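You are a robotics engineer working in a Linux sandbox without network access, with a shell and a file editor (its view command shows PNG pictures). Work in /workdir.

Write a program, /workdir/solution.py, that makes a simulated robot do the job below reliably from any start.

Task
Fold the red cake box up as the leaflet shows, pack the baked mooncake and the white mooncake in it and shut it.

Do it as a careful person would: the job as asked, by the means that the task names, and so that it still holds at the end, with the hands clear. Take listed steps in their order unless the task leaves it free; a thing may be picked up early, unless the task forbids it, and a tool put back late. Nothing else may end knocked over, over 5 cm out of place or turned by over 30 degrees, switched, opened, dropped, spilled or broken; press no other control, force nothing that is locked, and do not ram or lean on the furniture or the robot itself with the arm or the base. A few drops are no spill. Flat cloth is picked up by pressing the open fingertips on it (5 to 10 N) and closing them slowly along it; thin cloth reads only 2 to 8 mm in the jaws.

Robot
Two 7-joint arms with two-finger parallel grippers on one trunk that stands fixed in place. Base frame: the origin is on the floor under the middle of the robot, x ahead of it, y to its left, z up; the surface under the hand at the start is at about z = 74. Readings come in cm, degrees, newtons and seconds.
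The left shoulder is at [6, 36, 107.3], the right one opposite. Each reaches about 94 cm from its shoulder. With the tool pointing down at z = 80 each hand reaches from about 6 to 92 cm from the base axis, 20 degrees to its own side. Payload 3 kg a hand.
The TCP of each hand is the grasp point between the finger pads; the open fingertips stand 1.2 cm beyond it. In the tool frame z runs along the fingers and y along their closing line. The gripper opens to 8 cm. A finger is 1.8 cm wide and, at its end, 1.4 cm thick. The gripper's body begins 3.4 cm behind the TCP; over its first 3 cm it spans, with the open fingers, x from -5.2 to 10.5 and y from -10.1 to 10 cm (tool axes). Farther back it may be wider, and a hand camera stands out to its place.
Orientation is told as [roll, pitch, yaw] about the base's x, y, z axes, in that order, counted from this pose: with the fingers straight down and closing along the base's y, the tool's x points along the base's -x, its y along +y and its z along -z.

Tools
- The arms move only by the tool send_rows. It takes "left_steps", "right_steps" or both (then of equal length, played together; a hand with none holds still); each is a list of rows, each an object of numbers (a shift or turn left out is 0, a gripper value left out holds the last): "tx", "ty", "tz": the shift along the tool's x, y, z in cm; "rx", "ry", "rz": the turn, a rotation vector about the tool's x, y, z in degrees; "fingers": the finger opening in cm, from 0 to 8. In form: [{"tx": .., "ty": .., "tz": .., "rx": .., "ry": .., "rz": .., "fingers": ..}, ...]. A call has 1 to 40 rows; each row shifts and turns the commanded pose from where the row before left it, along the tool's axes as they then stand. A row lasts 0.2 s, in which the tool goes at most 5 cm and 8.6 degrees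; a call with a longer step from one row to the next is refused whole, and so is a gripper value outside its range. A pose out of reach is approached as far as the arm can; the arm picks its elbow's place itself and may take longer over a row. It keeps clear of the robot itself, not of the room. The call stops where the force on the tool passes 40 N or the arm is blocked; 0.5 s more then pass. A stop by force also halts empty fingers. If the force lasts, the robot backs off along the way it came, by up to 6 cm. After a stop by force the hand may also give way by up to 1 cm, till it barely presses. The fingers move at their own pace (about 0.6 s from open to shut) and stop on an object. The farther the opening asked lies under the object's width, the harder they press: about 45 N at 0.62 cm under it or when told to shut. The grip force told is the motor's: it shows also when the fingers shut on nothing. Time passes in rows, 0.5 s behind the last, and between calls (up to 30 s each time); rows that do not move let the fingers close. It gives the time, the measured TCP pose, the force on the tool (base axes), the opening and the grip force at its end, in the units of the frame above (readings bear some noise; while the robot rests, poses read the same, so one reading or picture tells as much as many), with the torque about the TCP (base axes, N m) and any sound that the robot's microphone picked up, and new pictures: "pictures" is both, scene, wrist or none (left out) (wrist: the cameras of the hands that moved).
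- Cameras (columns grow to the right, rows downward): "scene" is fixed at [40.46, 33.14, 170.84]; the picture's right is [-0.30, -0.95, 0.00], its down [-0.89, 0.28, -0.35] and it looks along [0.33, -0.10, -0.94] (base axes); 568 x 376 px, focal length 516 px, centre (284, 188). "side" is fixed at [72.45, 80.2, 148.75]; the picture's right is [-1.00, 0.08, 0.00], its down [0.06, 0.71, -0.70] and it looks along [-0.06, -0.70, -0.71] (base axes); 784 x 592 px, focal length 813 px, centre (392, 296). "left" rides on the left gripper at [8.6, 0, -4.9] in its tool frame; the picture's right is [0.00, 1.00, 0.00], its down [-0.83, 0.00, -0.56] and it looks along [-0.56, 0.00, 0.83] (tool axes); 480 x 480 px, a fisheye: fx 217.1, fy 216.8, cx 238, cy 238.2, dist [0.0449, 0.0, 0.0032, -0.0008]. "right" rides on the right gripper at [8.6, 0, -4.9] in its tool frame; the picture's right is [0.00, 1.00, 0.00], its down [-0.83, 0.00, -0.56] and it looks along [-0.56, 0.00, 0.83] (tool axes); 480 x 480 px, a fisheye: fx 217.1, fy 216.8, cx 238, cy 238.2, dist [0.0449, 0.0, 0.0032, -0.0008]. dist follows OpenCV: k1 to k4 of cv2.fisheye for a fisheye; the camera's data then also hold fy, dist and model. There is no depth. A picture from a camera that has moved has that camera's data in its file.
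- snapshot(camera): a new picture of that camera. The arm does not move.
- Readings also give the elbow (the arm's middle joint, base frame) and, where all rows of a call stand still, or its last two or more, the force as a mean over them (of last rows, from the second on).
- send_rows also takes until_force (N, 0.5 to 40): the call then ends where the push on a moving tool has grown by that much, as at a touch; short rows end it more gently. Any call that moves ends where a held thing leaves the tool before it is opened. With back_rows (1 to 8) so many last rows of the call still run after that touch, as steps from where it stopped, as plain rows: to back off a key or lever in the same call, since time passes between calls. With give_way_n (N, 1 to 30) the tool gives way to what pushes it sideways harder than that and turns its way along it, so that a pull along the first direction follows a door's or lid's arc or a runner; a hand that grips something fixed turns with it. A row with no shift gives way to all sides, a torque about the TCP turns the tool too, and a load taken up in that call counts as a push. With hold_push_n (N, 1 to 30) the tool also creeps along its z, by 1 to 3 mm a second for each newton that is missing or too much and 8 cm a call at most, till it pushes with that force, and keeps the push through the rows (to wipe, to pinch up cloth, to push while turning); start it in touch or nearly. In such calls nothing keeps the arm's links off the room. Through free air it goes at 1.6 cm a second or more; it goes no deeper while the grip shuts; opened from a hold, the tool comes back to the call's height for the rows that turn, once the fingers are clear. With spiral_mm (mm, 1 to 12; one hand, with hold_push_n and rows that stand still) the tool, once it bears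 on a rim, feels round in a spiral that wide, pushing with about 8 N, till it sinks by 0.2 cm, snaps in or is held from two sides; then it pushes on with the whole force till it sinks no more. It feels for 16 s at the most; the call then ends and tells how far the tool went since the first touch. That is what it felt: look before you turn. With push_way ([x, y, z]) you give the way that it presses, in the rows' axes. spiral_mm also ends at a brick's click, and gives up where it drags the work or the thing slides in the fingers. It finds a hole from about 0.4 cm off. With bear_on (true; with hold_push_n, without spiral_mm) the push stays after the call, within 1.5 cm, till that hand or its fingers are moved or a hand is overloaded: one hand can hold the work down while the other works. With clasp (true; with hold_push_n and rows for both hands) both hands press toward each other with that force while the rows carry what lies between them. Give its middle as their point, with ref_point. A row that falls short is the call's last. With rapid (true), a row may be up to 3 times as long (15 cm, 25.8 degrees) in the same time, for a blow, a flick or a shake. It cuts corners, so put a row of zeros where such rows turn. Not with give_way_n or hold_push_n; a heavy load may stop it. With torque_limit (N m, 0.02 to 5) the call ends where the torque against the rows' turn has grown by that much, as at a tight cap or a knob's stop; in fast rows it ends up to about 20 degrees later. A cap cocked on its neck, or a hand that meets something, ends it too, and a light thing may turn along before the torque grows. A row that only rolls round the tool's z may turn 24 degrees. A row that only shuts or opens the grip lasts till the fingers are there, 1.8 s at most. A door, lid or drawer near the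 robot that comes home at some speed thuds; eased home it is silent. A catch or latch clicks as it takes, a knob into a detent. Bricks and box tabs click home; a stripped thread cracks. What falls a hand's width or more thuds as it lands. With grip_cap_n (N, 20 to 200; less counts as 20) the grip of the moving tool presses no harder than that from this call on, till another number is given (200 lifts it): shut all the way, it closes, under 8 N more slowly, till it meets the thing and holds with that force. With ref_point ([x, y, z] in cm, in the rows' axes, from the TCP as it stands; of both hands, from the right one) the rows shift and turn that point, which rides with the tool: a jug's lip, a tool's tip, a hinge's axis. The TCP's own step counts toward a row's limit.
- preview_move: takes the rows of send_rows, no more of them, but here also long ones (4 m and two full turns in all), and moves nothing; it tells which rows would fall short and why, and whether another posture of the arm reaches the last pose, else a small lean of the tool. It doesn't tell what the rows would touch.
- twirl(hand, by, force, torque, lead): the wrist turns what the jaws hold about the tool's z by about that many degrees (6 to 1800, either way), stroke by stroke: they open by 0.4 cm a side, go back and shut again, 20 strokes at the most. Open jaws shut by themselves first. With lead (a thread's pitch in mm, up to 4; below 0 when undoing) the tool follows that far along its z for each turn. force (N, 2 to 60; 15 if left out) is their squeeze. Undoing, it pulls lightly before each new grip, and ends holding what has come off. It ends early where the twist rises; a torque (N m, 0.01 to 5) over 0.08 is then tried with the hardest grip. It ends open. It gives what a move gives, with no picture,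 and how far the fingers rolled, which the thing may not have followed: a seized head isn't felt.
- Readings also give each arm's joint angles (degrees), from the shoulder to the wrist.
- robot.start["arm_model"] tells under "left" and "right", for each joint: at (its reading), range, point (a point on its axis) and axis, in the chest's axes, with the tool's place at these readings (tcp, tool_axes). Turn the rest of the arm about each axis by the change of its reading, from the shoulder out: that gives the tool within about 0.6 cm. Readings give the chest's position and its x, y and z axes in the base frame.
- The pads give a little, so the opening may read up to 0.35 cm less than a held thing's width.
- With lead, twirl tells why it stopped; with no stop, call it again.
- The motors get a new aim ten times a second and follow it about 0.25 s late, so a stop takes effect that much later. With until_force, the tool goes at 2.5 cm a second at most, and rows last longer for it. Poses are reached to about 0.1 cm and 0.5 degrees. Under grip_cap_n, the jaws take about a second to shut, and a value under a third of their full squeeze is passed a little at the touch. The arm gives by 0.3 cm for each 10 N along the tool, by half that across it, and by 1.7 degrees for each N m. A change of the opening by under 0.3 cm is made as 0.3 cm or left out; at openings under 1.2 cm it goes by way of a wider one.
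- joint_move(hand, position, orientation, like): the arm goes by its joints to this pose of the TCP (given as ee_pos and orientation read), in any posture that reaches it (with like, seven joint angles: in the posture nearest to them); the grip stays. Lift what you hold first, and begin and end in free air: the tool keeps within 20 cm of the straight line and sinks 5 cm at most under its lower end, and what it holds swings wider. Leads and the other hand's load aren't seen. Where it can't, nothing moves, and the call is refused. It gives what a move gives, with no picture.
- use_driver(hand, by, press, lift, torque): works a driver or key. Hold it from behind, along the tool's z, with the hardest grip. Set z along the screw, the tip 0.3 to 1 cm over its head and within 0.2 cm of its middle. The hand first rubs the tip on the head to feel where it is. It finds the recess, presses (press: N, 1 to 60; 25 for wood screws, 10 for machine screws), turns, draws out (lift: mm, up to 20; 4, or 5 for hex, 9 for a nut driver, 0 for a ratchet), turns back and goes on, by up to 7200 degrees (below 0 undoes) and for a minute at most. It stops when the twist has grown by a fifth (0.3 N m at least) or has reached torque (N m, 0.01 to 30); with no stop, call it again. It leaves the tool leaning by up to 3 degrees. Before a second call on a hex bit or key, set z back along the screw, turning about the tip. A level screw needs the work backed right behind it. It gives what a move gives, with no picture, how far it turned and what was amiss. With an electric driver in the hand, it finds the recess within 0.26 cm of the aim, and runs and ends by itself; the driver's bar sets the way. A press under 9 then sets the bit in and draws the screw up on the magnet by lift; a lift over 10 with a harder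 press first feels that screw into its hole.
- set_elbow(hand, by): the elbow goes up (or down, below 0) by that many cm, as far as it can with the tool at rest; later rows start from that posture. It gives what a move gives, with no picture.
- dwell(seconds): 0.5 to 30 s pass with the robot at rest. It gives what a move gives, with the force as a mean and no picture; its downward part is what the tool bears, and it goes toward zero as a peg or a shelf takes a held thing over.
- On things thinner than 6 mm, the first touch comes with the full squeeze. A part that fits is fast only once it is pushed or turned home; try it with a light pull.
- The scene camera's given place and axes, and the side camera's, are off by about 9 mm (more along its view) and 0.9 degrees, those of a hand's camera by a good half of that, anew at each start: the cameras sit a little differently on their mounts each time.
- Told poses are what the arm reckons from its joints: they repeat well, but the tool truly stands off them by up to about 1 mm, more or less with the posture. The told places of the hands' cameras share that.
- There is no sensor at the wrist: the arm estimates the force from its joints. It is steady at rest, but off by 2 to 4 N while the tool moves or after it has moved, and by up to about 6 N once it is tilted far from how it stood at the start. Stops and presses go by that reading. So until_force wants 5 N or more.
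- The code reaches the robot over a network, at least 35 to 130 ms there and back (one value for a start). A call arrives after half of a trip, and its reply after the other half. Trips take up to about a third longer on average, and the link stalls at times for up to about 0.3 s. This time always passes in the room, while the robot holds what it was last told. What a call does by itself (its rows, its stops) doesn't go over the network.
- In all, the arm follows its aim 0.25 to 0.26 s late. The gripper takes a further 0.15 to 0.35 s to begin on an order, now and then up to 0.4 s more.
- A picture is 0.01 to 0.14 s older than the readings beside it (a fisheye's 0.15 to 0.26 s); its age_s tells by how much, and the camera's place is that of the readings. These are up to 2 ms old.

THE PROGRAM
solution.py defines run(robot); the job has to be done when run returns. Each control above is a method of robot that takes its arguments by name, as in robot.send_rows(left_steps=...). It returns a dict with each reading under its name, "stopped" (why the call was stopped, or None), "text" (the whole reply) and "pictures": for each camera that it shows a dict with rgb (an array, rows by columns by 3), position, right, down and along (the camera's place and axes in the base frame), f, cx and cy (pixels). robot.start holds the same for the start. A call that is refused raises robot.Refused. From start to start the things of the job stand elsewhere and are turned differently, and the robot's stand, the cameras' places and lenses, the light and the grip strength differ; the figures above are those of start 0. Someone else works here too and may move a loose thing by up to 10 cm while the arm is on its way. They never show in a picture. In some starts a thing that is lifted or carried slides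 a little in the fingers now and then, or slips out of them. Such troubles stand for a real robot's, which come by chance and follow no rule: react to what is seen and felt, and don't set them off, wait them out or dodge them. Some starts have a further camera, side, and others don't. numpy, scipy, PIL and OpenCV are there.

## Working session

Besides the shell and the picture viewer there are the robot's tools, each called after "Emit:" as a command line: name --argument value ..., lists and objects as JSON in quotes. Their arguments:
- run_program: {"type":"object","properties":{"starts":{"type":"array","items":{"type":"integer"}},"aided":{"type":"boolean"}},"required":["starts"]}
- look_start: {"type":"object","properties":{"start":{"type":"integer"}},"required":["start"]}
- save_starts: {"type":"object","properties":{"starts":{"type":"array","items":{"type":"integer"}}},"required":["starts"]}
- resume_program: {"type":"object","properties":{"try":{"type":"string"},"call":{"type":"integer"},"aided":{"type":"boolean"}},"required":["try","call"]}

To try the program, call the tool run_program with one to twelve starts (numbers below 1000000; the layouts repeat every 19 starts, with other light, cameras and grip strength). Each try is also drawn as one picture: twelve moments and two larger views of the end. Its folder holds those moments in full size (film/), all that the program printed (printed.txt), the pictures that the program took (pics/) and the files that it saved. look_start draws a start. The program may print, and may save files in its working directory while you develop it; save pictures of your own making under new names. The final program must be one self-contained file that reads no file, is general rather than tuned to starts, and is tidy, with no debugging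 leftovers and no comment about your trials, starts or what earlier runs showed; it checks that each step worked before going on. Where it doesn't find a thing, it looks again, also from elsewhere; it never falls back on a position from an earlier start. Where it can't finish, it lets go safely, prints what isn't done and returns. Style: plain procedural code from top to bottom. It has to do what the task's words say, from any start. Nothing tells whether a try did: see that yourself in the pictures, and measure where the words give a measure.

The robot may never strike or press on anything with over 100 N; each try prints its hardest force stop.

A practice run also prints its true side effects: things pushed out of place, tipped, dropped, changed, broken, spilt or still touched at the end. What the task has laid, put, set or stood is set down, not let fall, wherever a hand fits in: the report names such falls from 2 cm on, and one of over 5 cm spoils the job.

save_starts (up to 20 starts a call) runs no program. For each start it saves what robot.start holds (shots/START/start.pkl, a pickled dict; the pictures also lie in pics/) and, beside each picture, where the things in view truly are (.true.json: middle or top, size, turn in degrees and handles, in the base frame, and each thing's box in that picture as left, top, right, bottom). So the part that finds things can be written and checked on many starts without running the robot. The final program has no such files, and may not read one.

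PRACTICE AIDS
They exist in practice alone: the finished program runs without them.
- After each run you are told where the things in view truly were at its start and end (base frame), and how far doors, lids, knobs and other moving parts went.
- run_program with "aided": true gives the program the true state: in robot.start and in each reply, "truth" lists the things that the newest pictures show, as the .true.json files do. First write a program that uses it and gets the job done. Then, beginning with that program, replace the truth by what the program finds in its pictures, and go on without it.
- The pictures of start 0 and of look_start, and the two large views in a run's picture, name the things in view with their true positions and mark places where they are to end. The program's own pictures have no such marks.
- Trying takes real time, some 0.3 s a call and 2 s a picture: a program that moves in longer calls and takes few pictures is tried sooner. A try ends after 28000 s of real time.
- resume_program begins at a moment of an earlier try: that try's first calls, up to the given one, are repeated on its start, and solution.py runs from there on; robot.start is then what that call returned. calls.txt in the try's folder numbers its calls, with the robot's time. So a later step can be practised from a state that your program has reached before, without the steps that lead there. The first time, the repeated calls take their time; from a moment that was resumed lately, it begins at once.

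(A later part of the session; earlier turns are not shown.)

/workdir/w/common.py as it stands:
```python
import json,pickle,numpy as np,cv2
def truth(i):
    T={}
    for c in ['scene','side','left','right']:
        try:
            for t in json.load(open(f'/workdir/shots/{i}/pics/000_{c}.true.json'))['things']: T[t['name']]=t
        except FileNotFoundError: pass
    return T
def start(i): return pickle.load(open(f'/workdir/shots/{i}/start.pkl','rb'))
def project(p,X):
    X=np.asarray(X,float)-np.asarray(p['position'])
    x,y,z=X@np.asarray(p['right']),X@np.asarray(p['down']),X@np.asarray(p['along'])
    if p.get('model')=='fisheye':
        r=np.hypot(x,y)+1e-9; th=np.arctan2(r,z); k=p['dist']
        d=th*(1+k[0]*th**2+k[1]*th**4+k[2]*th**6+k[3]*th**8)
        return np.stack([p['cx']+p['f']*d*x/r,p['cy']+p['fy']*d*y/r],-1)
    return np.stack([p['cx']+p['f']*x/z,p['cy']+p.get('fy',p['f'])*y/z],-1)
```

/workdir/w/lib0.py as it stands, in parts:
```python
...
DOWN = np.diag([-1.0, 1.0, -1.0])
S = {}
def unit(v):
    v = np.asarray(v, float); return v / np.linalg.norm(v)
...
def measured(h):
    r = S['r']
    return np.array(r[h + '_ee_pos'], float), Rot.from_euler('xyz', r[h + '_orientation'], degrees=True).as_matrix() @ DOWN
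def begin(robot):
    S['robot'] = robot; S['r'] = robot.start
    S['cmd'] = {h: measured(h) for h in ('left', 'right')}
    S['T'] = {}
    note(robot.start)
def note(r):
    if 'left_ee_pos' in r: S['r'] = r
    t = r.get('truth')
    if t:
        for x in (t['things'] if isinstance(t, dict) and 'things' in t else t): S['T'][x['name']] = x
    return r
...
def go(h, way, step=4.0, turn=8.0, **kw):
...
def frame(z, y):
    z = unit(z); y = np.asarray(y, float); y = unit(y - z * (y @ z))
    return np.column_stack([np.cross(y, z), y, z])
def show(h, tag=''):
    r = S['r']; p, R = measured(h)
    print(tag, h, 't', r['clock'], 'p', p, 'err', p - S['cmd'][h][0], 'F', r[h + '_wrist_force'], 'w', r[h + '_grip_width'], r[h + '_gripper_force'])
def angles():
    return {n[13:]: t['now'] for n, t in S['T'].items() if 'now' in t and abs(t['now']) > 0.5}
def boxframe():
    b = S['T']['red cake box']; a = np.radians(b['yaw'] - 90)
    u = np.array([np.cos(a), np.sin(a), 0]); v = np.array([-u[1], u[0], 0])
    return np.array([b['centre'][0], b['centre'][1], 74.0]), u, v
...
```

```bash
cd /workdir; ls runs/*/ runs/*/pics runs/*/film; grep -v "^left_\|^right_\|^chest" runs/002_start0/printed.txt | cut -c1-400 | head -50; head -c 1200 runs/002_start0/calls.txt
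```

```text
runs/002_start0/:
calls.txt
film
film.png
pics
printed.txt
solution.py

runs/002_start0/film:
00_0s.png
01_7s.png
02_12s.png
03_12s.png
04_19s.png
05_25s.png
06_30s.png
07_35s.png
08_41s.png
09_41s.png
10_47s.png
11_51s.png

runs/002_start0/pics:
000_left.json
000_left.png
000_right.json
000_right.png
000_scene.json
000_scene.png
000_side.json
000_side.png
006_left.json
006_left.png
006_scene.json
006_scene.png
007_right.json
007_right.png
009_right.json
009_right.png
010_side.json
010_side.png
<class 'list'> 16
clock: 2.7
left joints allow a turn about the tool's z of: [220.0, -100.0]
dict_keys(['stopped', 'text', 'clock', 'left_ee_pos', 'left_orientation', 'left_wrist_force', 'left_wrist_torque', 'left_grip_width', 'left_gripper_force', 'left_joint angles', 'left_elbow', 'right_ee_pos', 'right_orientation', 'right_wrist_force', 'right_wrist_torque', 'right_grip_width', 'right_gripper_force', 'right_joint angles', 'right_elbow', "left joints allow a turn about the tool's z of",
16
<frozen runpy>:88: UserWarning: Gimbal lock detected. Setting third angle to zero since it is not possible to uniquely determine all angles.
clock: 7.5
clock: 12.2
left joints allow a turn about the tool's z of: [220.0, -110.0]
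taken dict_keys(['stopped', 'text', 'taken', 'truth', 'pictures']) 12.268934726715088
 left t 14.0 p [ 47.93 -12.04  90.01] err [-0.07 -0.04  0.01] F [-0.9, -2.3, 1.0] w 0.0 35.0
{'stopped': None, 'text': 'every row is in reach', 'every row is in reach': '', 'truth': [{'name': 'red cake box', 'centre': [63.1, 10.4, 74.1], 'size': [17.3, 13.3, 0.3], 'yaw': 142.0, 'tilt': 0, 'foot_top_z': [74.0, 74.3]}, {'name': 'baked mooncake', 'centre': [89.4, 37.1, 76.1], 'size': [5.4, 5.4, 2.6], 'yaw': 36.0, 'tilt': 0, 'foot_top_z': [74.8, 77.4]}, {'name': 'red cake box inside', 'top': 
 left t 16.1 p [50.02 14.96 94.91] err [ 0.02 -0.04 -0.09] F [-0.3, -3.0, 1.1] w 0.0 34.6
 right t 20.0 p [ 40.   -12.04  77.01] err [ 0.   -0.04  0.01] F [0.1, 1.3, 0.7] w 0.0 34.3
 right t 21.1 p [ 40.05 -12.07  75.55] err [ 0.05 -0.07 -0.05] F [0.2, 1.0, 0.7] w 0.0 34.8
 right t 22.3 p [ 40.04 -12.06  75.45] err [ 0.04 -0.06 -0.05] F [0.3, 1.3, 0.8] w 0.0 34.7
 right t 23.4 p [ 40.05 -12.05  75.31] err [ 0.05 -0.05 -0.09] F [0.5, 1.2, 0.7] w 0.0 34.7
 right t 24.6 p [ 40.04 -12.07  75.24] err [ 0.04 -0.07 -0.06] F [1.0, 1.2, 0.6] w 0.0 34.6
 right t 25.7 p [ 40.05 -12.07  75.21] err [ 0.05 -0.07  0.01] F [0.3, 1.1, 2.7] w 0.0 34.7
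 right t 26.9 p [ 40.05 -12.07  75.21] err [ 0.05 -0.07  0.11] F [0.1, 0.8, 3.8] w 0.0 34.8
 right t 28.0 p [ 40.05 -12.07  75.2 ] err [ 0.05 -0.07  0.2 ] F [-0.7, 0.4, 6.3] w 0.0 34.5
 right t 29.2 p [ 40.05 -12.07  75.2 ] err [ 0.05 -0.07  0.3 ] F [-1.5, -0.2, 9.6] w 0.0 33.9
 right t 30.3 p [ 40.04 -12.07  75.2 ] err [ 0.04 -0.07  0.4 ] F [-2.1, -0.8, 12.3] w 0.0 34.5
 right t 31.5 p [ 40.04 -12.07  75.19] err [ 0.04 -0.07  0.49] F [-2.9, -1.3, 15.1] w 0.0 34.9
 right t 32.6 p [ 40.04 -12.07  75.19] err [ 0.04 -0.07  0.59] F [-2.7, -1.2, 15.3] w 0.0 34.6
 right t 34.2 p [52.01 -4.02 77.  ] err [ 0.01 -0.02  0.  ] F [-0.6, 2.0, 0.5] w 0.0 34.4
 right t 35.4 p [52.   -4.01 75.58] err [ 0.   -0.01 -0.02] F [-0.1, -0.2, 0.4] w 0.0 34.8
 right t 36.5 p [51.98 -4.04 75.51] err [-0.02 -0.04  0.01] F [-0.6, -0.6, 1.6] w 0.0 34.5
 right t 37.7 p [51.98 -4.04 75.51] err [-0.02 -0.04  0.11] F [-0.8, -1.0, 3.1] w 0.0 34.9
 right t 38.8 p [51.98 -4.04 75.51] err [-0.02 -0.04  0.21] F [-1.7, -1.6, 5.3] w 0.0 34.8
 right t 40.0 p [51.98 -4.04 75.51] err [-0.02 -0.04  0.31] F [-2.5, -2.2, 7.7] w 0.0 34.9
 right t 41.1 p [51.98 -4.04 75.5 ] err [-0.02 -0.04  0.4 ] F [-3.4, -2.8, 10.0] w 0.0 34.7
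 right t 42.2 p [51.98 -4.04 75.5 ] err [-0.02 -0.04  0.5 ] F [-4.2, -3.3, 12.3] w 0.0 34.7
 right t 43.4 p [51.98 -4.04 75.5 ] err [-0.02 -0.04  0.6 ] F [-5.0, -4.0, 14.8] w 0.0 34.8
 right t 44.5 p [51.98 -4.04 75.49] err [-0.02 -0.04  0.69] F [-5.9, -4.7, 17.0] w 0.0 35.1
 right t 45.7 p [51.98 -4.04 75.49] err [-0.02 -0.04  0.79] F [-6.7, -5.2, 19.4] w 0.0 34.5
 right t 46.8 p [51.98 -4.04 75.49] err [-0.02 -0.04  0.89] F [-7.4, -5.8, 21.7] w 0.0 35.0
 right t 47.7 p [51.98 -4.03 76.9 ] err [-0.02 -0.03 -0.1 ] F [0.0, 0.4, -1.0] w 0.0 35.2
  stopped right stopped in row 9 (right hand): the force on the tool changed by as much as was asked; the commanded pose now lies on the row's line, as far along as the tool got
clock: 50.2
right joints allow a turn about the tool's z of: [120.0, -280.0]
stopped in row 9 (right hand): the force on the tool changed by as much as was asked; the commanded pose now lies on the row's line, as far along as the tool got
 right t 50.9 p [51.96 -4.04 76.94] err [-0.04 -0.04 -0.06] F [0.9, 1.0, -0.1] w 0.0 35.0
53.78545093536377
1 2.7 s send_rows
2 4.0 s send_rows
3 7.5 s joint_move
4 10.4 s send_rows
5 12.2 s send_rows
6 12.2 s snapshot
7 14.0 s send_rows
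8 14.0 s snapshot
9 14.1 s snapshot
10 14.1 s preview_move
11 16.1 s send_rows
12 19.0 s send_rows
13 20.0 s send_rows
14 21.1 s send_rows
15 22.3 s send_rows
16 23.4 s send_rows
17 24.6 s send_rows
18 25.7 s send_rows
19 26.9 s send_rows
20 28.0 s send_rows
21 29.2 s send_rows
22 30.3 s send_rows
23 31.5 s send_rows
24 32.6 s send_rows
25 34.2 s send_rows
26 35.4 s send_rows
27 36.5 s send_rows
28 37.7 s send_rows
29 38.8 s send_rows
30 40.0 s send_rows
31 41.1 s send_rows
32 42.2 s send_rows
33 43.4 s send_rows
34 44.5 s send_rows
35 45.7 s send_rows
36 46.8 s send_rows
37 47.7 s send_rows
38 50.2 s send_rows
39 50.9 s send_rows
```

View /workdir/runs/002_start0/film.png

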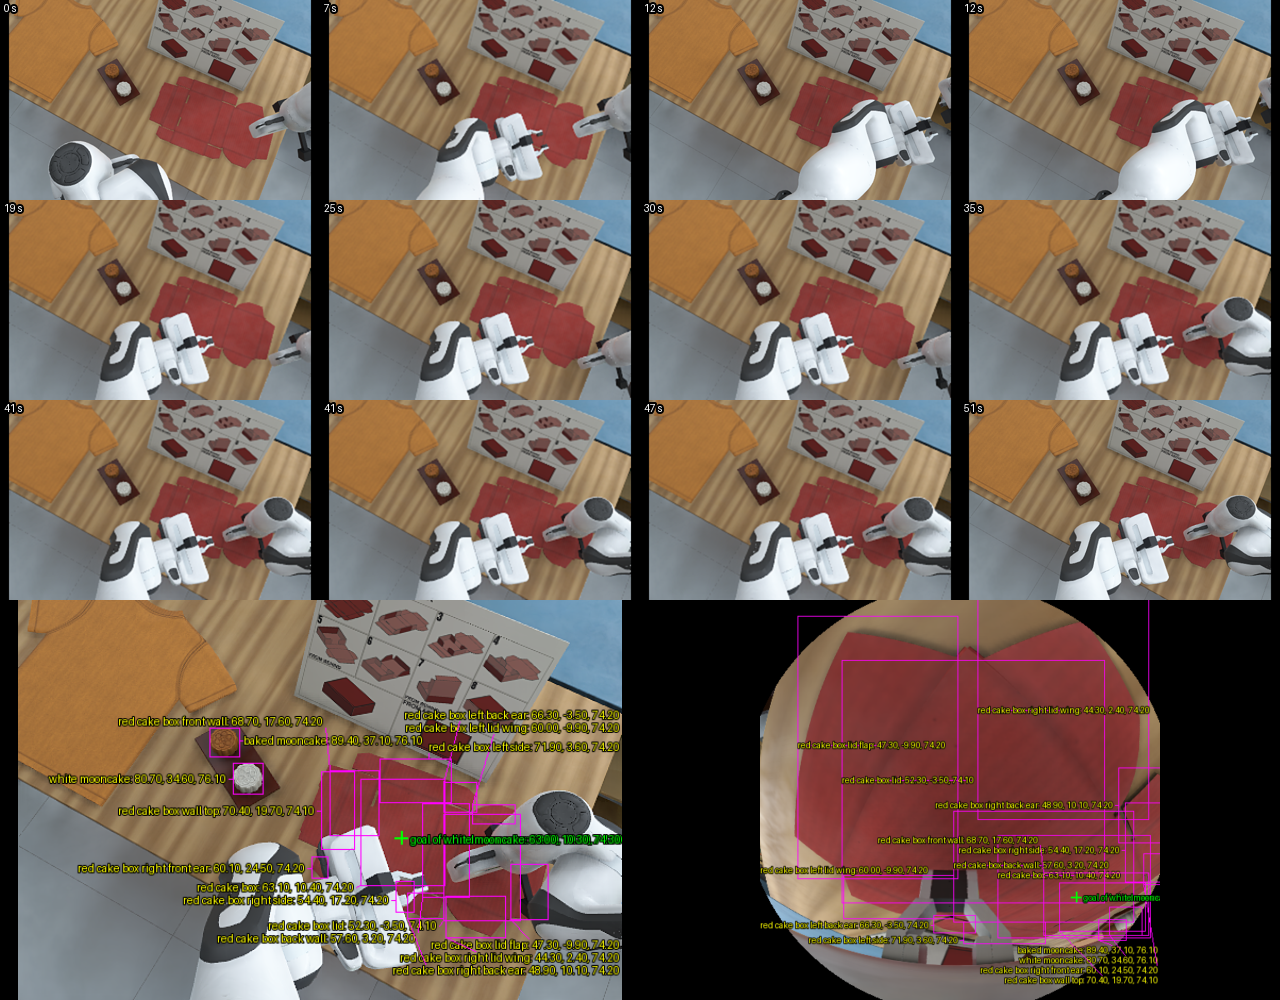

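```bash
cd /workdir
python3 -c "
import cv2,numpy as np
d='runs/002_start0/pics/'
a=[cv2.resize(cv2.imread(d+n),(720,720),interpolation=cv2.INTER_CUBIC) for n in ['006_left.png','007_right.png']]
b=cv2.imread(d+'006_scene.png')[130:330,340:540]; b=cv2.resize(b,(720,720),interpolation=cv2.INTER_CUBIC)
c=cv2.resize(cv2.imread(d+'009_right.png'),(720,720),interpolation=cv2.INTER_CUBIC)
cv2.imwrite('w/v.png',np.vstack([np.hstack(a),np.hstack([b,c])]))"
```

```text
(no output)
```

View /workdir/w/v.png

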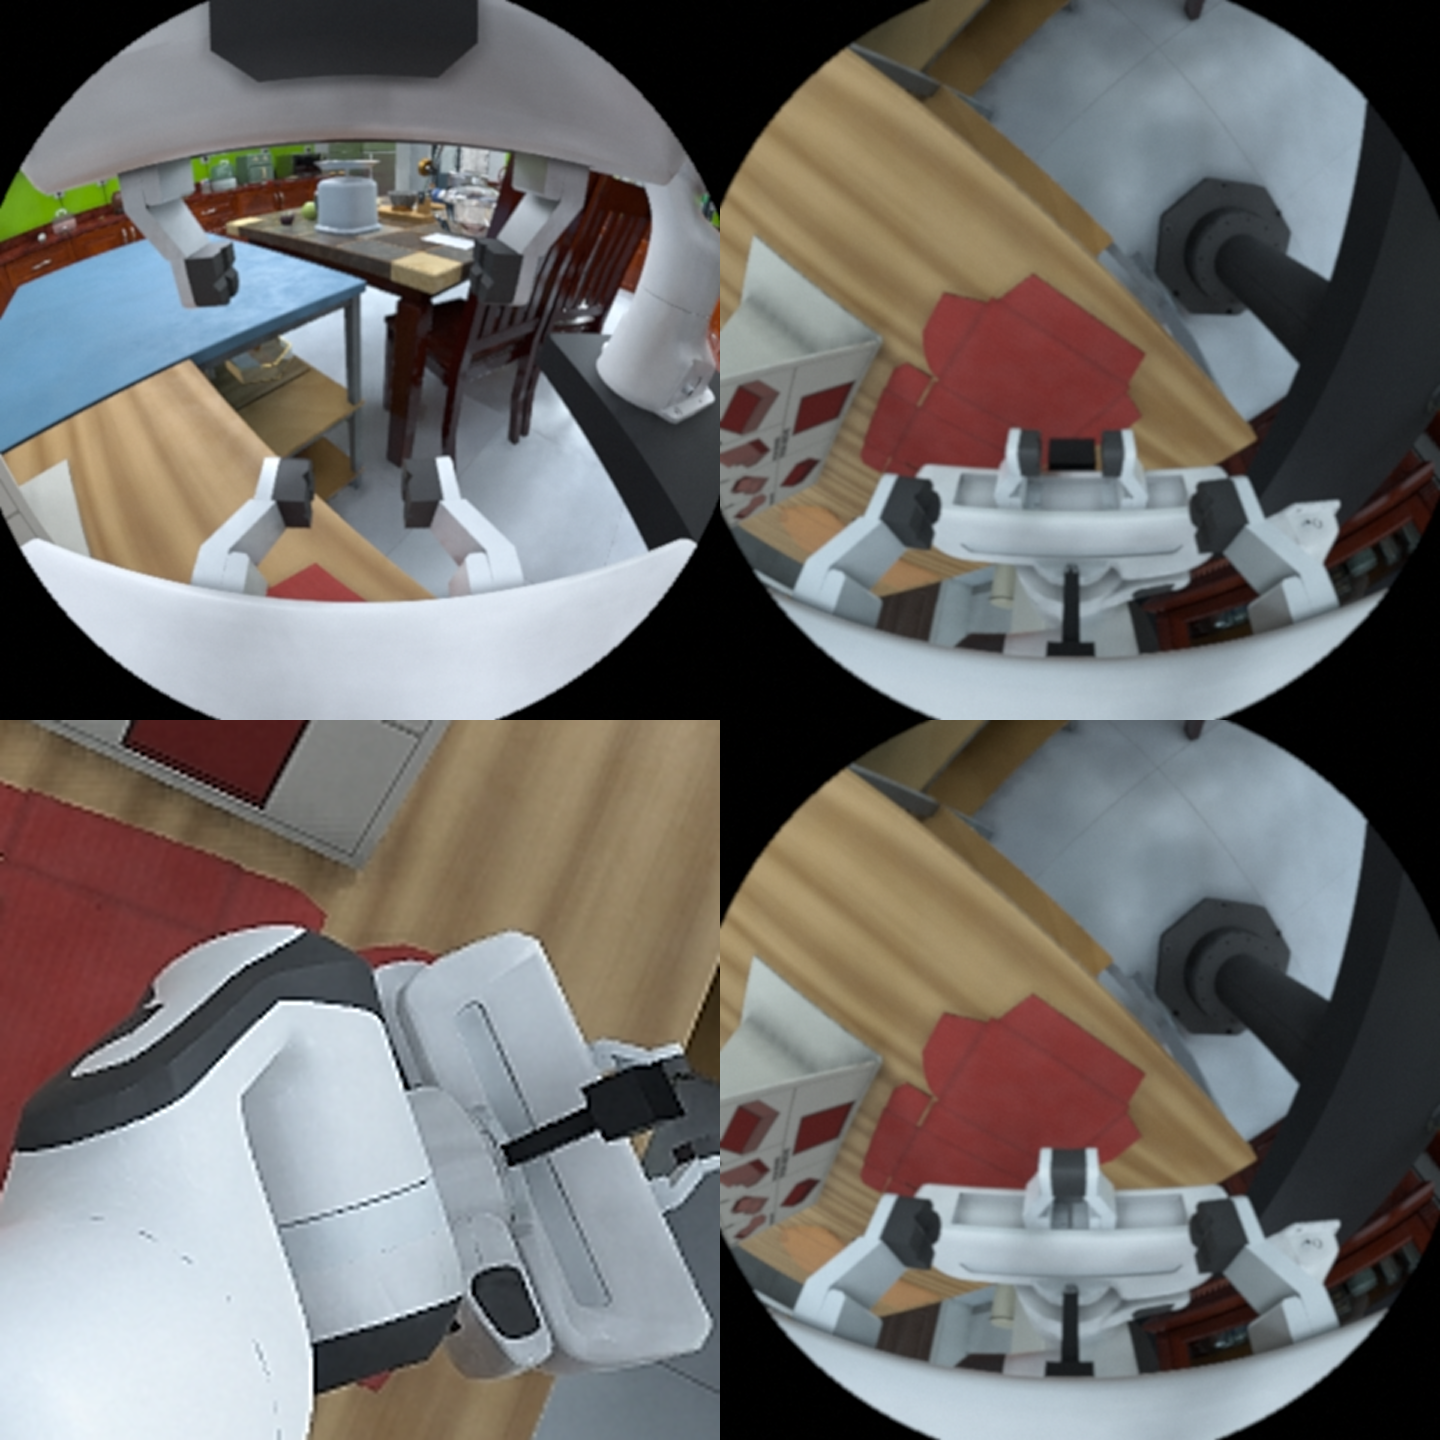

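```bash
cd /workdir; cat > w/e2.py <<'E'
def run(robot):
    begin(robot)
    c,u,v=boxframe()
    P=lambda a,b,z: c+a*u+b*v+z*Z
    RR=frame(-Z+0.2*v,u)      # x = y cross z
    if RR[:,0]@v>0: RR=frame(-Z+0.2*v,-u)
    RL=frame(-Z,u)
    if RL[:,0]@v<0: RL=frame(-Z,-u)
    go('right',[(P(0,-4,12),RR,6.0),(P(0,-4,2.2),RR,6.0)])
    go('right',[(P(0,-4,1.2),RR,6.0)],step=0.3); show('right')
    go('left',[(P(0,16,12),RL,6.0),(P(0,15.2,2),RL,6.0)])
    go('left',[(P(0,15.2,1.3),RL,6.0)],step=0.3); show('left')
    for b in [14.6,14.45,14.35,14.25,14.15,14.05]:
        go('left',[(P(0,b,1.3),RL,6.0)]*2,step=0.3); show('left',b)
        if np.array(S['r']['left_wrist_force'])@v>4: break
    r0=b-0.9-8.65
    def at(a): 
        a=np.radians(a); return P(0,8.65+0.9+r0*np.cos(a),1.3+r0*np.sin(a))
    for a0 in [0,10,20,30]:
        go('left',[(at(a),RL) for a in np.arange(a0+2,a0+11,2)]); show('left',a0+10); print(angles())
    def push(a,h=2.5):
        a=np.radians(a); return P(0,8.65+0.9+h/np.tan(a)+0.15/np.sin(a),1.35+h)
    for a in [45,60,75,90]:
        go('left',[(push(a),RL)],step=0.5); show('left',a); print(angles())
        go('left',[(P(0,15,3.85),RL)],step=1.0); print('  released',angles())
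    for b in [8.65,7.65,6.65,6.0]:
        go('left',[(P(0,b,3.85),RL)],step=0.7); show('left',b); print(angles())
        go('left',[(P(0,15,3.85),RL)],step=1.0); print('  released',angles())
        note(robot.dwell(seconds=4)); print('  later',angles())
    note(robot.dwell(seconds=20)); print('  later',angles(), S['T']['red cake box'])
    robot.snapshot(camera='side')
E
cat w/lib0.py w/e2.py > solution.py
```

```text
(no output)
```

Emit:
run_program --starts '[0]' --aided true

```text
start 0: the program ran to its end; ended at 95 s after 36 calls; force stops 0; side effects: cake box is still touched; picture: runs/003_start0/film.png
truly, at the start (base frame, cm): red cake box middle [63.1, 10.4, 74.1], turned 142.0 degrees; baked mooncake middle [89.4, 37.1, 76.1], turned 36.0 degrees; red cake box inside top [63.0, 10.3, 74.3], turned 142.0 degrees; white mooncake middle [80.7, 34.6, 76.1], turned 36.0 degrees; red cake box lid middle [52.3, -3.5, 74.1], turned to -0.0 degrees (shut 90.0, open 0.0); red cake box lid flap middle [47.3, -9.9, 74.1], turned to 0.0 degrees (shut 90.0, open 0.0); red cake box right lid wing middle [44.2, 2.4, 74.1], turned to 0.0 degrees (shut 90.0, open 0.0); red cake box back wall middle [57.6, 3.2, 74.1], turned to -0.0 degrees (shut 90.0, open 0.0); red cake box left lid wing middle [60.0, -9.9, 74.1], turned to 0.0 degrees (shut 90.0, open 0.0); red cake box right back ear middle [48.9, 10.1, 74.1], turned to 0.0 degrees (shut 90.0, open 0.0); red cake box left back ear middle [66.3, -3.5, 74.1], turned to 0.0 degrees (shut 90.0, open 0.0); red cake box right side middle [54.4, 17.2, 74.1], turned to 0.0 degrees (shut 90.0, open 0.0); red cake box left side middle [71.9, 3.6, 74.1], turned to 0.0 degrees (shut 90.0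, open 0.0); red cake box right front ear middle [60.1, 24.5, 74.1], turned to -0.0 degrees (shut 90.0, open 0.0); red cake box front wall middle [68.7, 17.6, 74.1], turned to -0.0 degrees (shut 90.0, open 0.0); red cake box wall top middle [70.4, 19.7, 74.1], turned to -0.0 degrees (shut 90.0, open 0.0)
truly, at the end (base frame, cm): red cake box middle [63.2, 10.4, 74.1], turned 142.0 degrees; baked mooncake middle [89.4, 37.1, 76.1], turned 36.0 degrees; red cake box inside top [63.1, 10.2, 74.3], turned 142.0 degrees; white mooncake middle [80.7, 34.6, 76.1], turned 36.0 degrees; red cake box left side middle [71.9, 3.5, 74.1], turned to 0.0 degrees (shut 90.0, open 0.0); red cake box right side middle [54.5, 17.2, 74.2], turned to 1.1 degrees (shut 90.0, open 0.0); red cake box front wall middle [68.8, 17.5, 74.2], turned to -0.0 degrees (shut 90.0, open 0.0); red cake box back wall middle [57.6, 3.2, 74.1], turned to 0.0 degrees (shut 90.0, open 0.0); red cake box left back ear middle [66.3, -3.6, 74.1], turned to 0.0 degrees (shut 90.0, open 0.0); red cake box left front ear middle [77.6, 10.8, 74.2], turned to -0.0 degrees (shut 90.0, open 0.0); red cake box right back ear middle [49.0, 10.1, 74.2], turned to 0.0 degrees (shut 90.0, open 0.0); red cake box right front ear middle [60.2, 24.4, 74.2], turned to -0.0 degrees (shut 90.0, open 0.0); red cake box wall top middle [70.5, 19.6, 74.2], turned to -0.0 degrees (shut 90.0, open 0.0); red cake box inner wall middle [72.2, 21.8, 74.2], turned to 0.0 degrees (shut 90.0, open 0.0); red cake box lid middle [52.3, -3.5, 74.1], turned to -0.0 degrees (shut 90.0, open 0.0); red cake box left lid wing middle [60.0, -9.9, 74.2], turned to 0.0 degrees (shut 90.0, open 0.0)
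truly, parts that move: red cake box lid turns from 90 (shut) to 0 (open) degrees: -0 at the start, -0 to -0 on the way, -0 at the end; red cake box lid flap turns from 90 (shut) to 0 (open) degrees: 0 at the start, 0 to 0 on the way, 0 at the end; red cake box right lid wing turns from 90 (shut) to 0 (open) degrees: 0 at the start, 0 to 0 on the way, 0 at the end; red cake box back wall turns from 90 (shut) to 0 (open) degrees: -0 at the start, -0 to -0 on the way, 0 at the end; red cake box left lid wing turns from 90 (shut) to 0 (open) degrees: 0 at the start, 0 to 0 on the way, 0 at the end; red cake box right back ear turns from 90 (shut) to 0 (open) degrees: 0 at the start, 0 to 0 on the way, 0 at the end; red cake box left back ear turns from 90 (shut) to 0 (open) degrees: 0 at the start, 0 to 0 on the way, 0 at the end; red cake box right side turns from 90 (shut) to 0 (open) degrees: 0 at the start, 0 to 1.1 on the way, 1.1 at the end
2] err [-0.02 -0.01  0.02] F [0.7, -1.1, -0.3] w 6.01 0.0
14.6 left t 11.3 p [51.58 19.38 75.35] err [-0.02 -0.01  0.05] F [-0.1, -0.9, -0.3] w 6.01 0.0
14.45 left t 12.3 p [51.72 19.32 75.37] err [0.01 0.02 0.07] F [-0.1, -1.9, -0.4] w 6.01 0.1
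14.35 left t 13.2 p [51.75 19.18 75.36] err [-0.04 -0.05  0.06] F [0.1, -1.0, -0.2] w 6.01 0.0
14.25 left t 14.2 p [51.83 19.18 75.35] err [-0.04  0.01  0.05] F [-1.5, -0.3, -0.5] w 6.01 0.0
14.15 left t 15.1 p [51.85 19.18 75.36] err [-0.1   0.07  0.06] F [-2.5, 0.1, -0.2] w 6.01 0.2
14.05 left t 16.1 p [51.94 19.15 75.37] err [-0.09  0.1   0.07] F [-2.7, 1.4, 1.3] w 6.01 0.2
10 left t 17.6 p [52.05 19.01 76.16] err [-0.03  0.    0.08] F [1.4, -1.7, -1.2] w 6.01 0.0
{'right side': 1.1}
20 left t 19.2 p [52.27 18.86 76.92] err [ 0.03 -0.02  0.08] F [0.2, -1.7, -1.2] w 6.01 0.1
{'right side': 1.1}
30 left t 20.7 p [52.52 18.66 77.62] err [ 0.02 -0.02  0.07] F [1.0, -1.3, 0.0] w 6.01 0.1
{'right side': 1.1}
40 left t 22.2 p [52.87 18.38 78.24] err [ 0.01 -0.02  0.05] F [-0.5, -1.8, -0.8] w 6.01 0.1
{'right side': 1.1}
45 left t 23.2 p [53.41 17.95 77.94] err [-0.03  0.    0.09] F [0.8, -2.6, -0.8] w 6.01 0.0
{'right side': 1.1}
  released {'right side': 1.1}
60 left t 26.5 p [54.36 17.25 77.94] err [ 0.06 -0.02  0.09] F [-0.3, -1.5, -0.4] w 6.01 0.0
{'right side': 1.1}
  released {'right side': 1.1}
75 left t 30.4 p [54.92 16.75 77.92] err [-0.   -0.04  0.07] F [0.4, -2.0, 0.5] w 6.01 0.1
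{'right side': 1.1}
  released {'right side': 1.1}
90 left t 34.7 p [55.47 16.36 77.9 ] err [ 0.01 -0.01  0.05] F [-0.6, -1.7, -0.1] w 6.01 0.1
{'right side': 1.1}
  released {'right side': 1.1}
8.65 left t 39.0 p [55.74 16.13 77.95] err [-0.54  0.4   0.1 ] F [0.8, -1.1, -1.1] w 6.01 0.1
{'right side': 1.1}
  released {'right side': 1.1}
  later {'right side': 1.1}
7.65 left t 48.0 p [55.67 16.19 77.96] err [-1.4   1.08  0.11] F [0.3, -1.9, -0.2] w 6.01 0.1
{'right side': 1.1}
  released {'right side': 1.1}
  later {'right side': 1.1}
6.65 left t 57.5 p [55.75 16.15 77.89] err [-2.11  1.66  0.04] F [0.0, -1.3, -1.1] w 6.01 0.0
{'right side': 1.1}
  released {'right side': 1.1}
  later {'right side': 1.1}
6.0 left t 67.5 p [55.66 16.19 77.92] err [-2.71  2.1   0.07] F [0.3, -2.1, 0.0] w 6.01 0.0
{'right side': 1.1}
  released {'right side': 1.1}
  later {'right side': 1.1}
  later {'right side': 1.1} {'name': 'red cake box', 'centre': [63.2, 10.4, 74.1], 'size': [17.3, 13.3, 0.3], 'yaw': 142.0, 'tilt': 0, 'foot_top_z': [74.0, 74.3]}
```

```bash
cd /workdir; head -3 runs/003_start0/printed.txt; cat > w/e2.py <<'E'
def run(robot):
    begin(robot)
    c,u,v=boxframe()
    P=lambda a,b,z: c+a*u+b*v+z*Z
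    RR=frame(-Z+0.3*v,u)      # x = y cross z
    if RR[:,0]@v>0: RR=frame(-Z+0.3*v,-u)
    RL=frame(-Z,u)
    if RL[:,0]@v<0: RL=frame(-Z,-u)
    def st(tag):
        r=S['r']; p=measured('left')[0]-c; F=np.array(r['left_wrist_force']); G=np.array(r['right_wrist_force'])
        print(tag,'v %.2f z %.2f'%(p@v,p[2]),'FL %.1f %.1f FR %.1f %.1f'%(F@v,F[2],G@v,G[2]),angles(),'%.1f'%((S['T']['red cake box']['centre']-c)@v))
    go('right',[(P(0,-6,12),RR,6.0),(P(0,-6,2.4),RR,6.0)])
    go('right',[(P(0,-6,0.9),RR,6.0)],step=0.3); show('right')
    go('left',[(P(0,16,12),RL,6.0),(P(0,15.2,2),RL,6.0)])
    go('left',[(P(0,15.2,1.2),RL,6.0)],step=0.3); st('dn')
    for b in [14.4,14.2,14.1,14.0,13.9,13.8,13.7]:
        go('left',[(P(0,b,1.2),RL,6.0)]*2,step=0.3); st(b)
        if np.array(S['r']['left_wrist_force'])@v>7: break
    r0=b-0.9-8.65
    def at(a): 
        a=np.radians(a); return P(0,8.65+0.9+r0*np.cos(a),1.2+4.8*np.sin(a))
    for a in [1,2,3,4,6,8,12,16,20,25,30,35,40]:
        go('left',[(at(a),RL)]); st(a)
    if angles().get('right side',0)<15: return
    go('left',[(P(0,15,4.3),RL)],step=1.0); st('rel')
    def push(a,h=1.0):
        a=np.radians(a); return P(0,8.65+0.9+4.8*np.cos(a)+0.15,1.35+h)
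    for a in [45,60,75,90]:
        go('left',[(P(0,15,2.35),RL),(push(a),RL)],step=0.7); st(a)
        go('left',[(P(0,15,2.35),RL)],step=1.0); st('rel')
    for b in [8.65,7.65,6.65]:
        go('left',[(P(0,15,3.85),RL),(P(0,b,3.85),RL)],step=0.7); st(b); print(S['r']['text'].split('\n')[-1])
        go('left',[(P(0,15,3.85),RL)],step=1.0); st('rel')
    note(robot.dwell(seconds=10)); st('later')
E
cat w/lib0.py w/e2.py > solution.py
```

```text
 right t 6.1 p [66.3   8.02 75.63] err [0.05 0.08 0.43] F [-2.7, 0.2, 8.5] w 6.01 0.6
 left t 10.2 p [51.1  19.75 75.32] err [-0.02 -0.01  0.02] F [0.7, -1.1, -0.3] w 6.01 0.0
14.6 left t 11.3 p [51.58 19.38 75.35] err [-0.02 -0.01  0.05] F [-0.1, -0.9, -0.3] w 6.01 0.0
```

Emit:
run_program --starts '[0]' --aided true

```text
start 0: the program ran to its end; ended at 26 s after 23 calls; force stops 0; side effects: cake box is still touched; picture: runs/004_start0/film.png
truly, at the start (base frame, cm): red cake box middle [63.1, 10.4, 74.1], turned 142.0 degrees; baked mooncake middle [89.4, 37.1, 76.1], turned 36.0 degrees; red cake box inside top [63.0, 10.3, 74.3], turned 142.0 degrees; white mooncake middle [80.7, 34.6, 76.1], turned 36.0 degrees; red cake box lid middle [52.3, -3.5, 74.1], turned to -0.0 degrees (shut 90.0, open 0.0); red cake box lid flap middle [47.3, -9.9, 74.1], turned to 0.0 degrees (shut 90.0, open 0.0); red cake box right lid wing middle [44.2, 2.4, 74.1], turned to 0.0 degrees (shut 90.0, open 0.0); red cake box back wall middle [57.6, 3.2, 74.1], turned to -0.0 degrees (shut 90.0, open 0.0); red cake box left lid wing middle [60.0, -9.9, 74.1], turned to 0.0 degrees (shut 90.0, open 0.0); red cake box right back ear middle [48.9, 10.1, 74.1], turned to 0.0 degrees (shut 90.0, open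 0.0); red cake box left back ear middle [66.3, -3.5, 74.1], turned to 0.0 degrees (shut 90.0, open 0.0); red cake box right side middle [54.4, 17.2, 74.1], turned to 0.0 degrees (shut 90.0, open 0.0); red cake box left side middle [71.9, 3.6, 74.1], turned to 0.0 degrees (shut 90.0, open 0.0); red cake box right front ear middle [60.1, 24.5, 74.1], turned to -0.0 degrees (shut 90.0, open 0.0); red cake box front wall middle [68.7, 17.6, 74.1], turned to -0.0 degrees (shut 90.0, open 0.0); red cake box wall top middle [70.4, 19.7, 74.1], turned to -0.0 degrees (shut 90.0, open 0.0)
truly, at the end (base frame, cm): red cake box middle [63.4, 10.4, 74.1], turned 142.0 degrees; baked mooncake middle [89.4, 37.1, 76.1], turned 36.0 degrees; red cake box inside top [63.3, 10.2, 74.3], turned 142.0 degrees; white mooncake middle [80.7, 34.6, 76.1], turned 36.0 degrees; red cake box right side middle [54.7, 17.2, 74.2], turned to 0.7 degrees (shut 90.0, open 0.0); red cake box left side middle [72.2, 3.5, 74.2], turned to 0.0 degrees (shut 90.0, open 0.0); red cake box right back ear middle [49.2, 10.1, 74.2], turned to 0.0 degrees (shut 90.0, open 0.0); red cake box left back ear middle [66.6, -3.6, 74.2], turned to 0.0 degrees (shut 90.0, open 0.0); red cake box right front ear middle [60.4, 24.4, 74.2], turned to 0.0 degrees (shut 90.0, open 0.0); red cake box left front ear middle [77.8, 10.8, 74.2], turned to 0.0 degrees (shut 90.0, open 0.0); red cake box back wall middle [57.8, 3.2, 74.1], turned to 0.0 degrees (shut 90.0, open 0.0); red cake box front wall middle [69.0, 17.5, 74.2], turned to 0.0 degrees (shut 90.0, open 0.0); red cake box wall top middle [70.7, 19.7, 74.2], turned to -0.0 degrees (shut 90.0, open 0.0); red cake box inner wall middle [72.4, 21.8, 74.2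], turned to -0.0 degrees (shut 90.0, open 0.0); red cake box left lid wing middle [60.3, -9.9, 74.2], turned to 0.0 degrees (shut 90.0, open 0.0); red cake box right lid wing middle [44.5, 2.4, 74.2], turned to 0.0 degrees (shut 90.0, open 0.0)
truly, parts that move: red cake box lid turns from 90 (shut) to 0 (open) degrees: -0 at the start, -0 to -0 on the way, -0 at the end; red cake box lid flap turns from 90 (shut) to 0 (open) degrees: 0 at the start, 0 to 0 on the way, 0 at the end; red cake box right lid wing turns from 90 (shut) to 0 (open) degrees: 0 at the start, 0 to 0 on the way, 0 at the end; red cake box back wall turns from 90 (shut) to 0 (open) degrees: -0 at the start, -0 to -0 on the way, 0 at the end; red cake box left lid wing turns from 90 (shut) to 0 (open) degrees: 0 at the start, 0 to 0 on the way, 0 at the end; red cake box right back ear turns from 90 (shut) to 0 (open) degrees: 0 at the start, 0 to 0 on the way, 0 at the end; red cake box left back ear turns from 90 (shut) to 0 (open) degrees: 0 at the start, 0 to 0 on the way, 0 at the end; red cake box right side turns from 90 (shut) to 0 (open) degrees: 0 at the start, 0 to 4.7 on the way, 0.7 at the end
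 right t 6.5 p [67.89  6.77 75.67] err [0.06 0.06 0.77] F [-4.1, -2.6, 15.7] w 6.01 0.3
dn v 15.20 z 1.29 FL -1.7 -0.1 FR 2.1 15.8 {} -0.0
14.4 v 14.41 z 1.30 FL -1.7 -0.3 FR 2.0 15.5 {} -0.0
14.2 v 14.25 z 1.25 FL 1.3 -0.3 FR 1.9 15.4 {} -0.0
14.1 v 14.23 z 1.25 FL 3.3 0.1 FR 1.3 14.9 {} -0.1
14.0 v 14.21 z 1.25 FL 4.6 0.4 FR 1.2 15.0 {} -0.1
13.9 v 14.15 z 1.25 FL 6.5 1.5 FR 0.1 14.6 {} -0.2
13.8 v 14.13 z 1.25 FL 7.2 1.3 FR -0.5 14.4 {} -0.2
1 v 14.10 z 1.27 FL 6.3 -0.6 FR -1.0 14.3 {} -0.2
2 v 14.05 z 1.26 FL 6.8 -0.8 FR -1.4 14.2 {} -0.2
3 v 14.05 z 1.36 FL 6.9 -1.9 FR -1.9 14.1 {'right side': 1.5} -0.2
4 v 14.03 z 1.48 FL 4.7 -1.5 FR -1.9 14.3 {'right side': 2.9} -0.2
6 v 14.05 z 1.54 FL 6.0 -1.3 FR -2.1 14.1 {'right side': 3.7} -0.2
8 v 14.01 z 1.75 FL 6.2 -1.1 FR -2.2 14.1 {'right side': 4.7} -0.2
12 v 13.64 z 2.23 FL -1.1 0.6 FR -1.8 14.1 {'right side': 0.7} -0.3
16 v 13.61 z 2.55 FL -1.8 -0.6 FR -1.9 14.1 {'right side': 0.7} -0.3
20 v 13.56 z 2.87 FL -1.3 -1.0 FR -1.9 14.1 {'right side': 0.7} -0.2
25 v 13.46 z 3.26 FL -1.1 0.1 FR -1.9 14.5 {'right side': 0.7} -0.2
30 v 13.21 z 3.62 FL -1.3 -0.2 FR -1.7 14.2 {'right side': 0.7} -0.2
35 v 13.00 z 4.03 FL -1.5 -0.5 FR -1.4 14.2 {'right side': 0.7} -0.2
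40 v 12.82 z 4.34 FL -0.9 0.1 FR -1.9 14.1 {'right side': 0.7} -0.2
```

```bash
cd /workdir
python3 - <<'E'
import sys; sys.path.insert(0,'w')
from common import *
ims=[]
for i in [0,3,4,6,7,9,10,12,13,14,15,16]:
    s=start(i)
    Y,X=np.meshgrid(np.arange(60,-60,-1/4),np.arange(110,10,-1/4))
    W=np.stack([X,Y,0*X+74],-1)
    p=s['pictures']['side']; m=project(p,W).astype(np.float32)
    im=cv2.remap(p['rgb'][...,::-1].copy(),m[...,0],m[...,1],cv2.INTER_LINEAR)
    for x in range(20,110,20): cv2.line(im,(0,(110-x)*4),(480,(110-x)*4),(255,255,0),1); cv2.putText(im,str(x),(0,(110-x)*4),0,.4,(0,255,255))
    for y in range(-40,60,20): cv2.line(im,((60-y)*4,0),((60-y)*4,400),(255,255,0),1); cv2.putText(im,str(y),((60-y)*4,395),0,.4,(0,255,255))
    ims.append(cv2.putText(im,str(i),(25,30),0,1,(0,255,255),2))
cv2.imwrite('w/all.png',np.vstack([np.hstack(ims[i*4:i*4+4]) for i in range(3)]))
E
```

```text
(no output)
```

View /workdir/w/all.png

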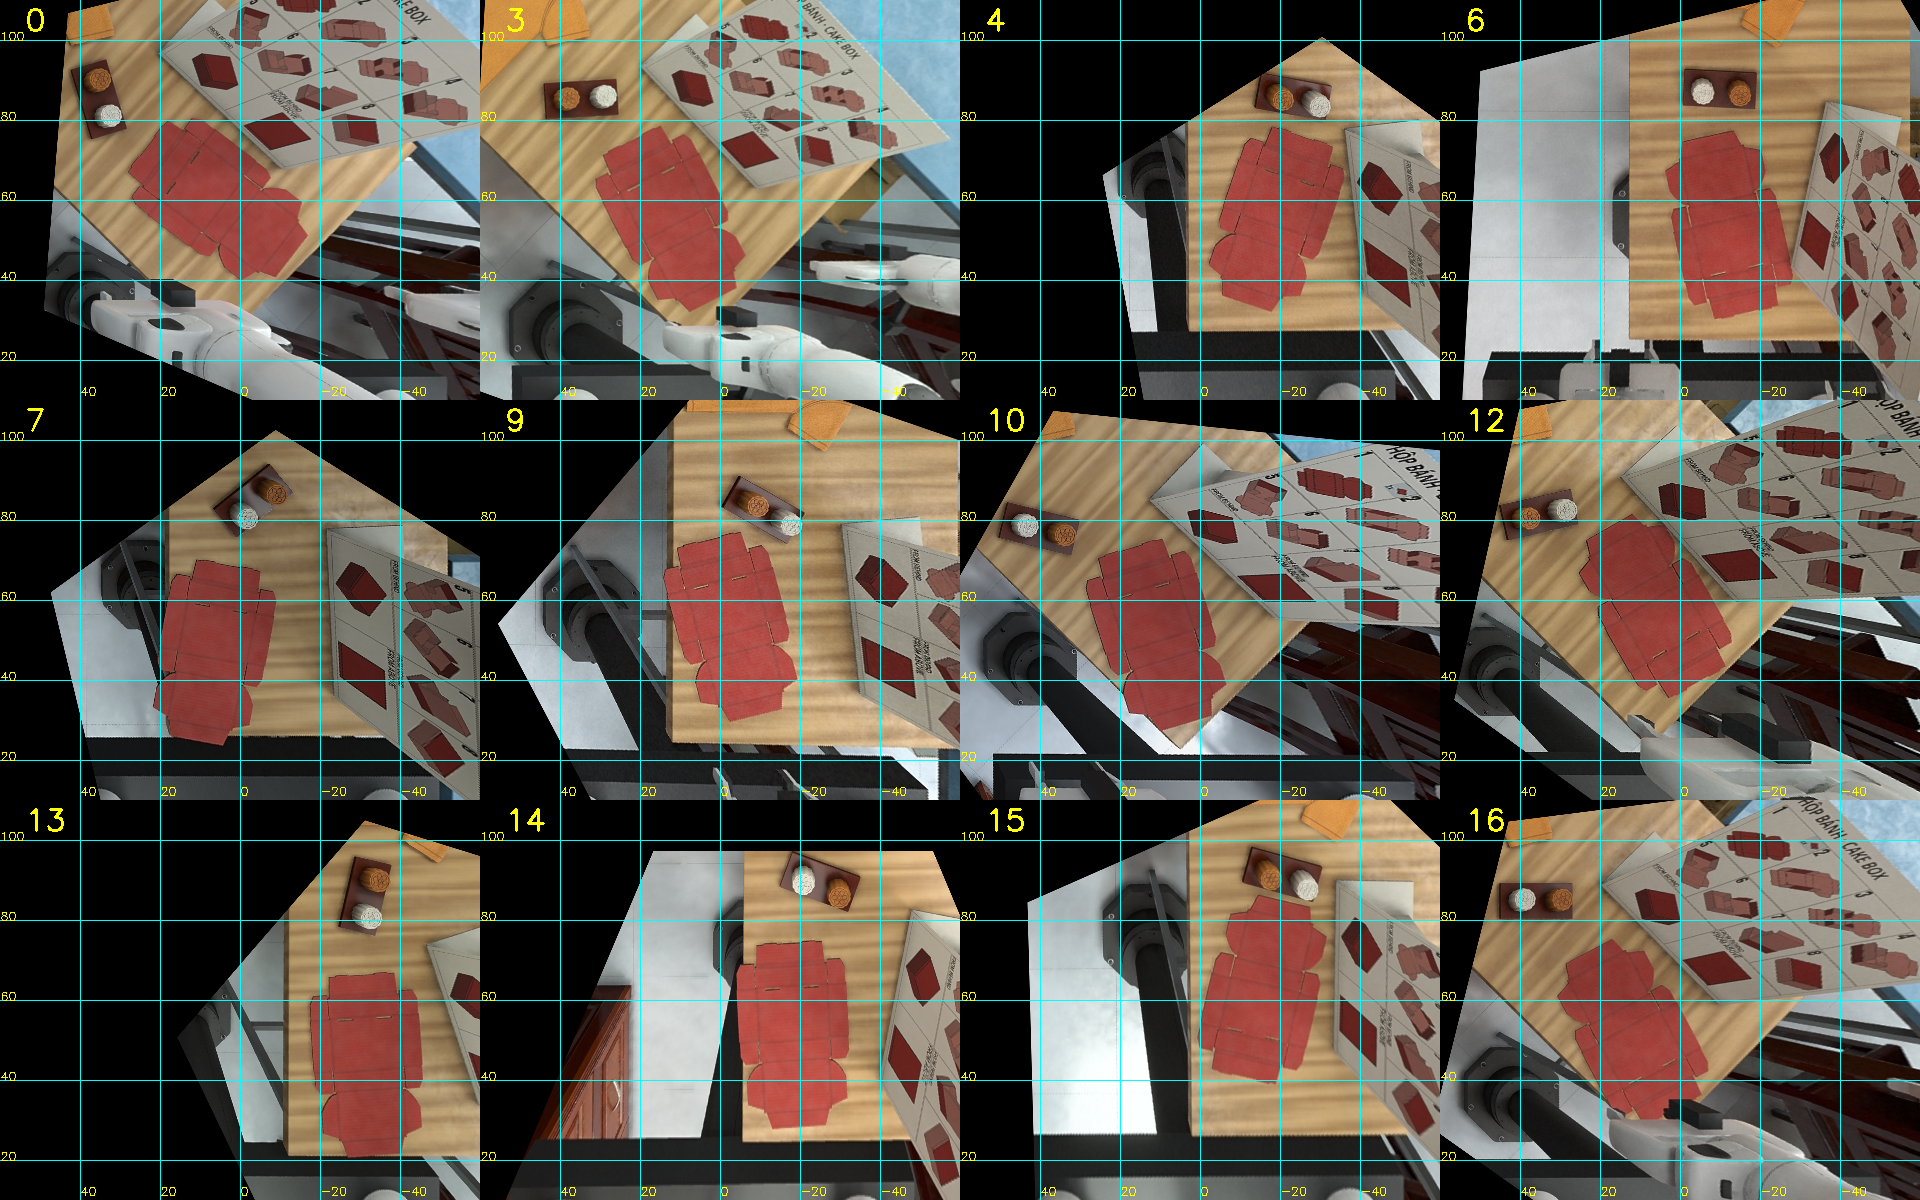

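```bash
cd /workdir
cat >> w/lib0.py <<'E'
def framex(z, x):
    z = unit(z); x = np.asarray(x, float); x = unit(x - z * (x @ z))
    return np.column_stack([x, np.cross(z, x), z])
def lean(d, deg):
    """tool z for a hand whose top leans toward d"""
    a=np.radians(deg); return -Z*np.cos(a)-unit(d)*np.sin(a)
def lowest(R, w):
    pts=np.array([[sx*0.87,sy*(w/2+y),z] for sx in(-1,1) for sy in(-1,1) for y,z in((0,1.14),(0.9,1.2),(1.35,1.2))])
    return -(pts@R.T)[:,2].min()
def st(tag=''):
    c,u,v=S['B']; r=S['r']; o=str(tag)
    for h in('left','right'):
        p=measured(h)[0]-c; F=np.array(r[h+'_wrist_force'])
        o+=' |%s %.2f %.2f %.2f F %.1f %.1f %.1f w %.2f g %.0f'%(h[0],p@u,p@v,p[2],F@u,F@v,F[2],r[h+'_grip_width'],r[h+'_gripper_force'])
    b=S['T']['red cake box']; d=b['centre']-c
    extra=[l for l in r['text'].split('\n') if not l.startswith(('left','right','chest','clock'))]
    print(o,'|box %.1f %.1f %.1f y%.0f t%.0f'%(d@u,d@v,d[2],b['yaw'],b['tilt']),' '.join('%s=%.0f'%(''.join(w[0] for w in k.split()),a) for k,a in sorted(angles().items())),*extra)
E
cat > w/e3.py <<'E'
def run(robot):
    begin(robot)
    S['B']=c,u,v=boxframe()
    P=lambda a,b,z: c+a*u+b*v+z*Z
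    go('left',[([50,25,100],DOWN)])
    go('right',[([50,-47,108],DOWN),([52,-22,108],DOWN)])
    RR=framex(lean(-v,10),-v); h=lowest(RR,8)+0.3
    go('right',[(P(0,-5,25),RR,8.0),(P(0,-6,h+1),RR,8.0)])
    go('right',[(P(0,-6,h-0.25),RR,8.0)],step=0.3); st('press')
    go('right',[(P(0,-3,h-0.25),RR,8.0)],step=0.5); st('drag')
    go('right',[(P(0,-3,h-0.5),RR,8.0)],step=0.5); st('hold')
    S['B']=c,u,v=boxframe()
    RL=framex(lean(v,50),-v)
    go('left',[(P(0,18,15),RL,6.0),(P(0,17,-1),RL,6.0)]); st()
    go('left',[(P(0,13.3,-1),RL,6.0)],step=0.5); st()
    for b,z in [(13.3,0),(13.3,0.5),(13.3,1),(12.8,1.5),(12.3,2.5),(11.3,3.5),(10.3,4),(9.3,4),(8.3,4),(7.3,3.6)]:
        go('left',[(P(0,b,z),RL)]*3,step=0.5); st('push')
        go('left',[(P(0,min(17,b+5),z),RL)],step=1); st('rel ')
        if b<11: note(robot.dwell(seconds=3)); st('later')
        go('left',[(P(0,b,z),RL)],step=1)
    go('left',[(P(0,15,4),RL)],step=1)
    note(robot.dwell(seconds=25)); st('later')
    robot.snapshot(camera='side')
E
cat w/lib0.py w/e3.py > solution.py
```

```text
(no output)
```

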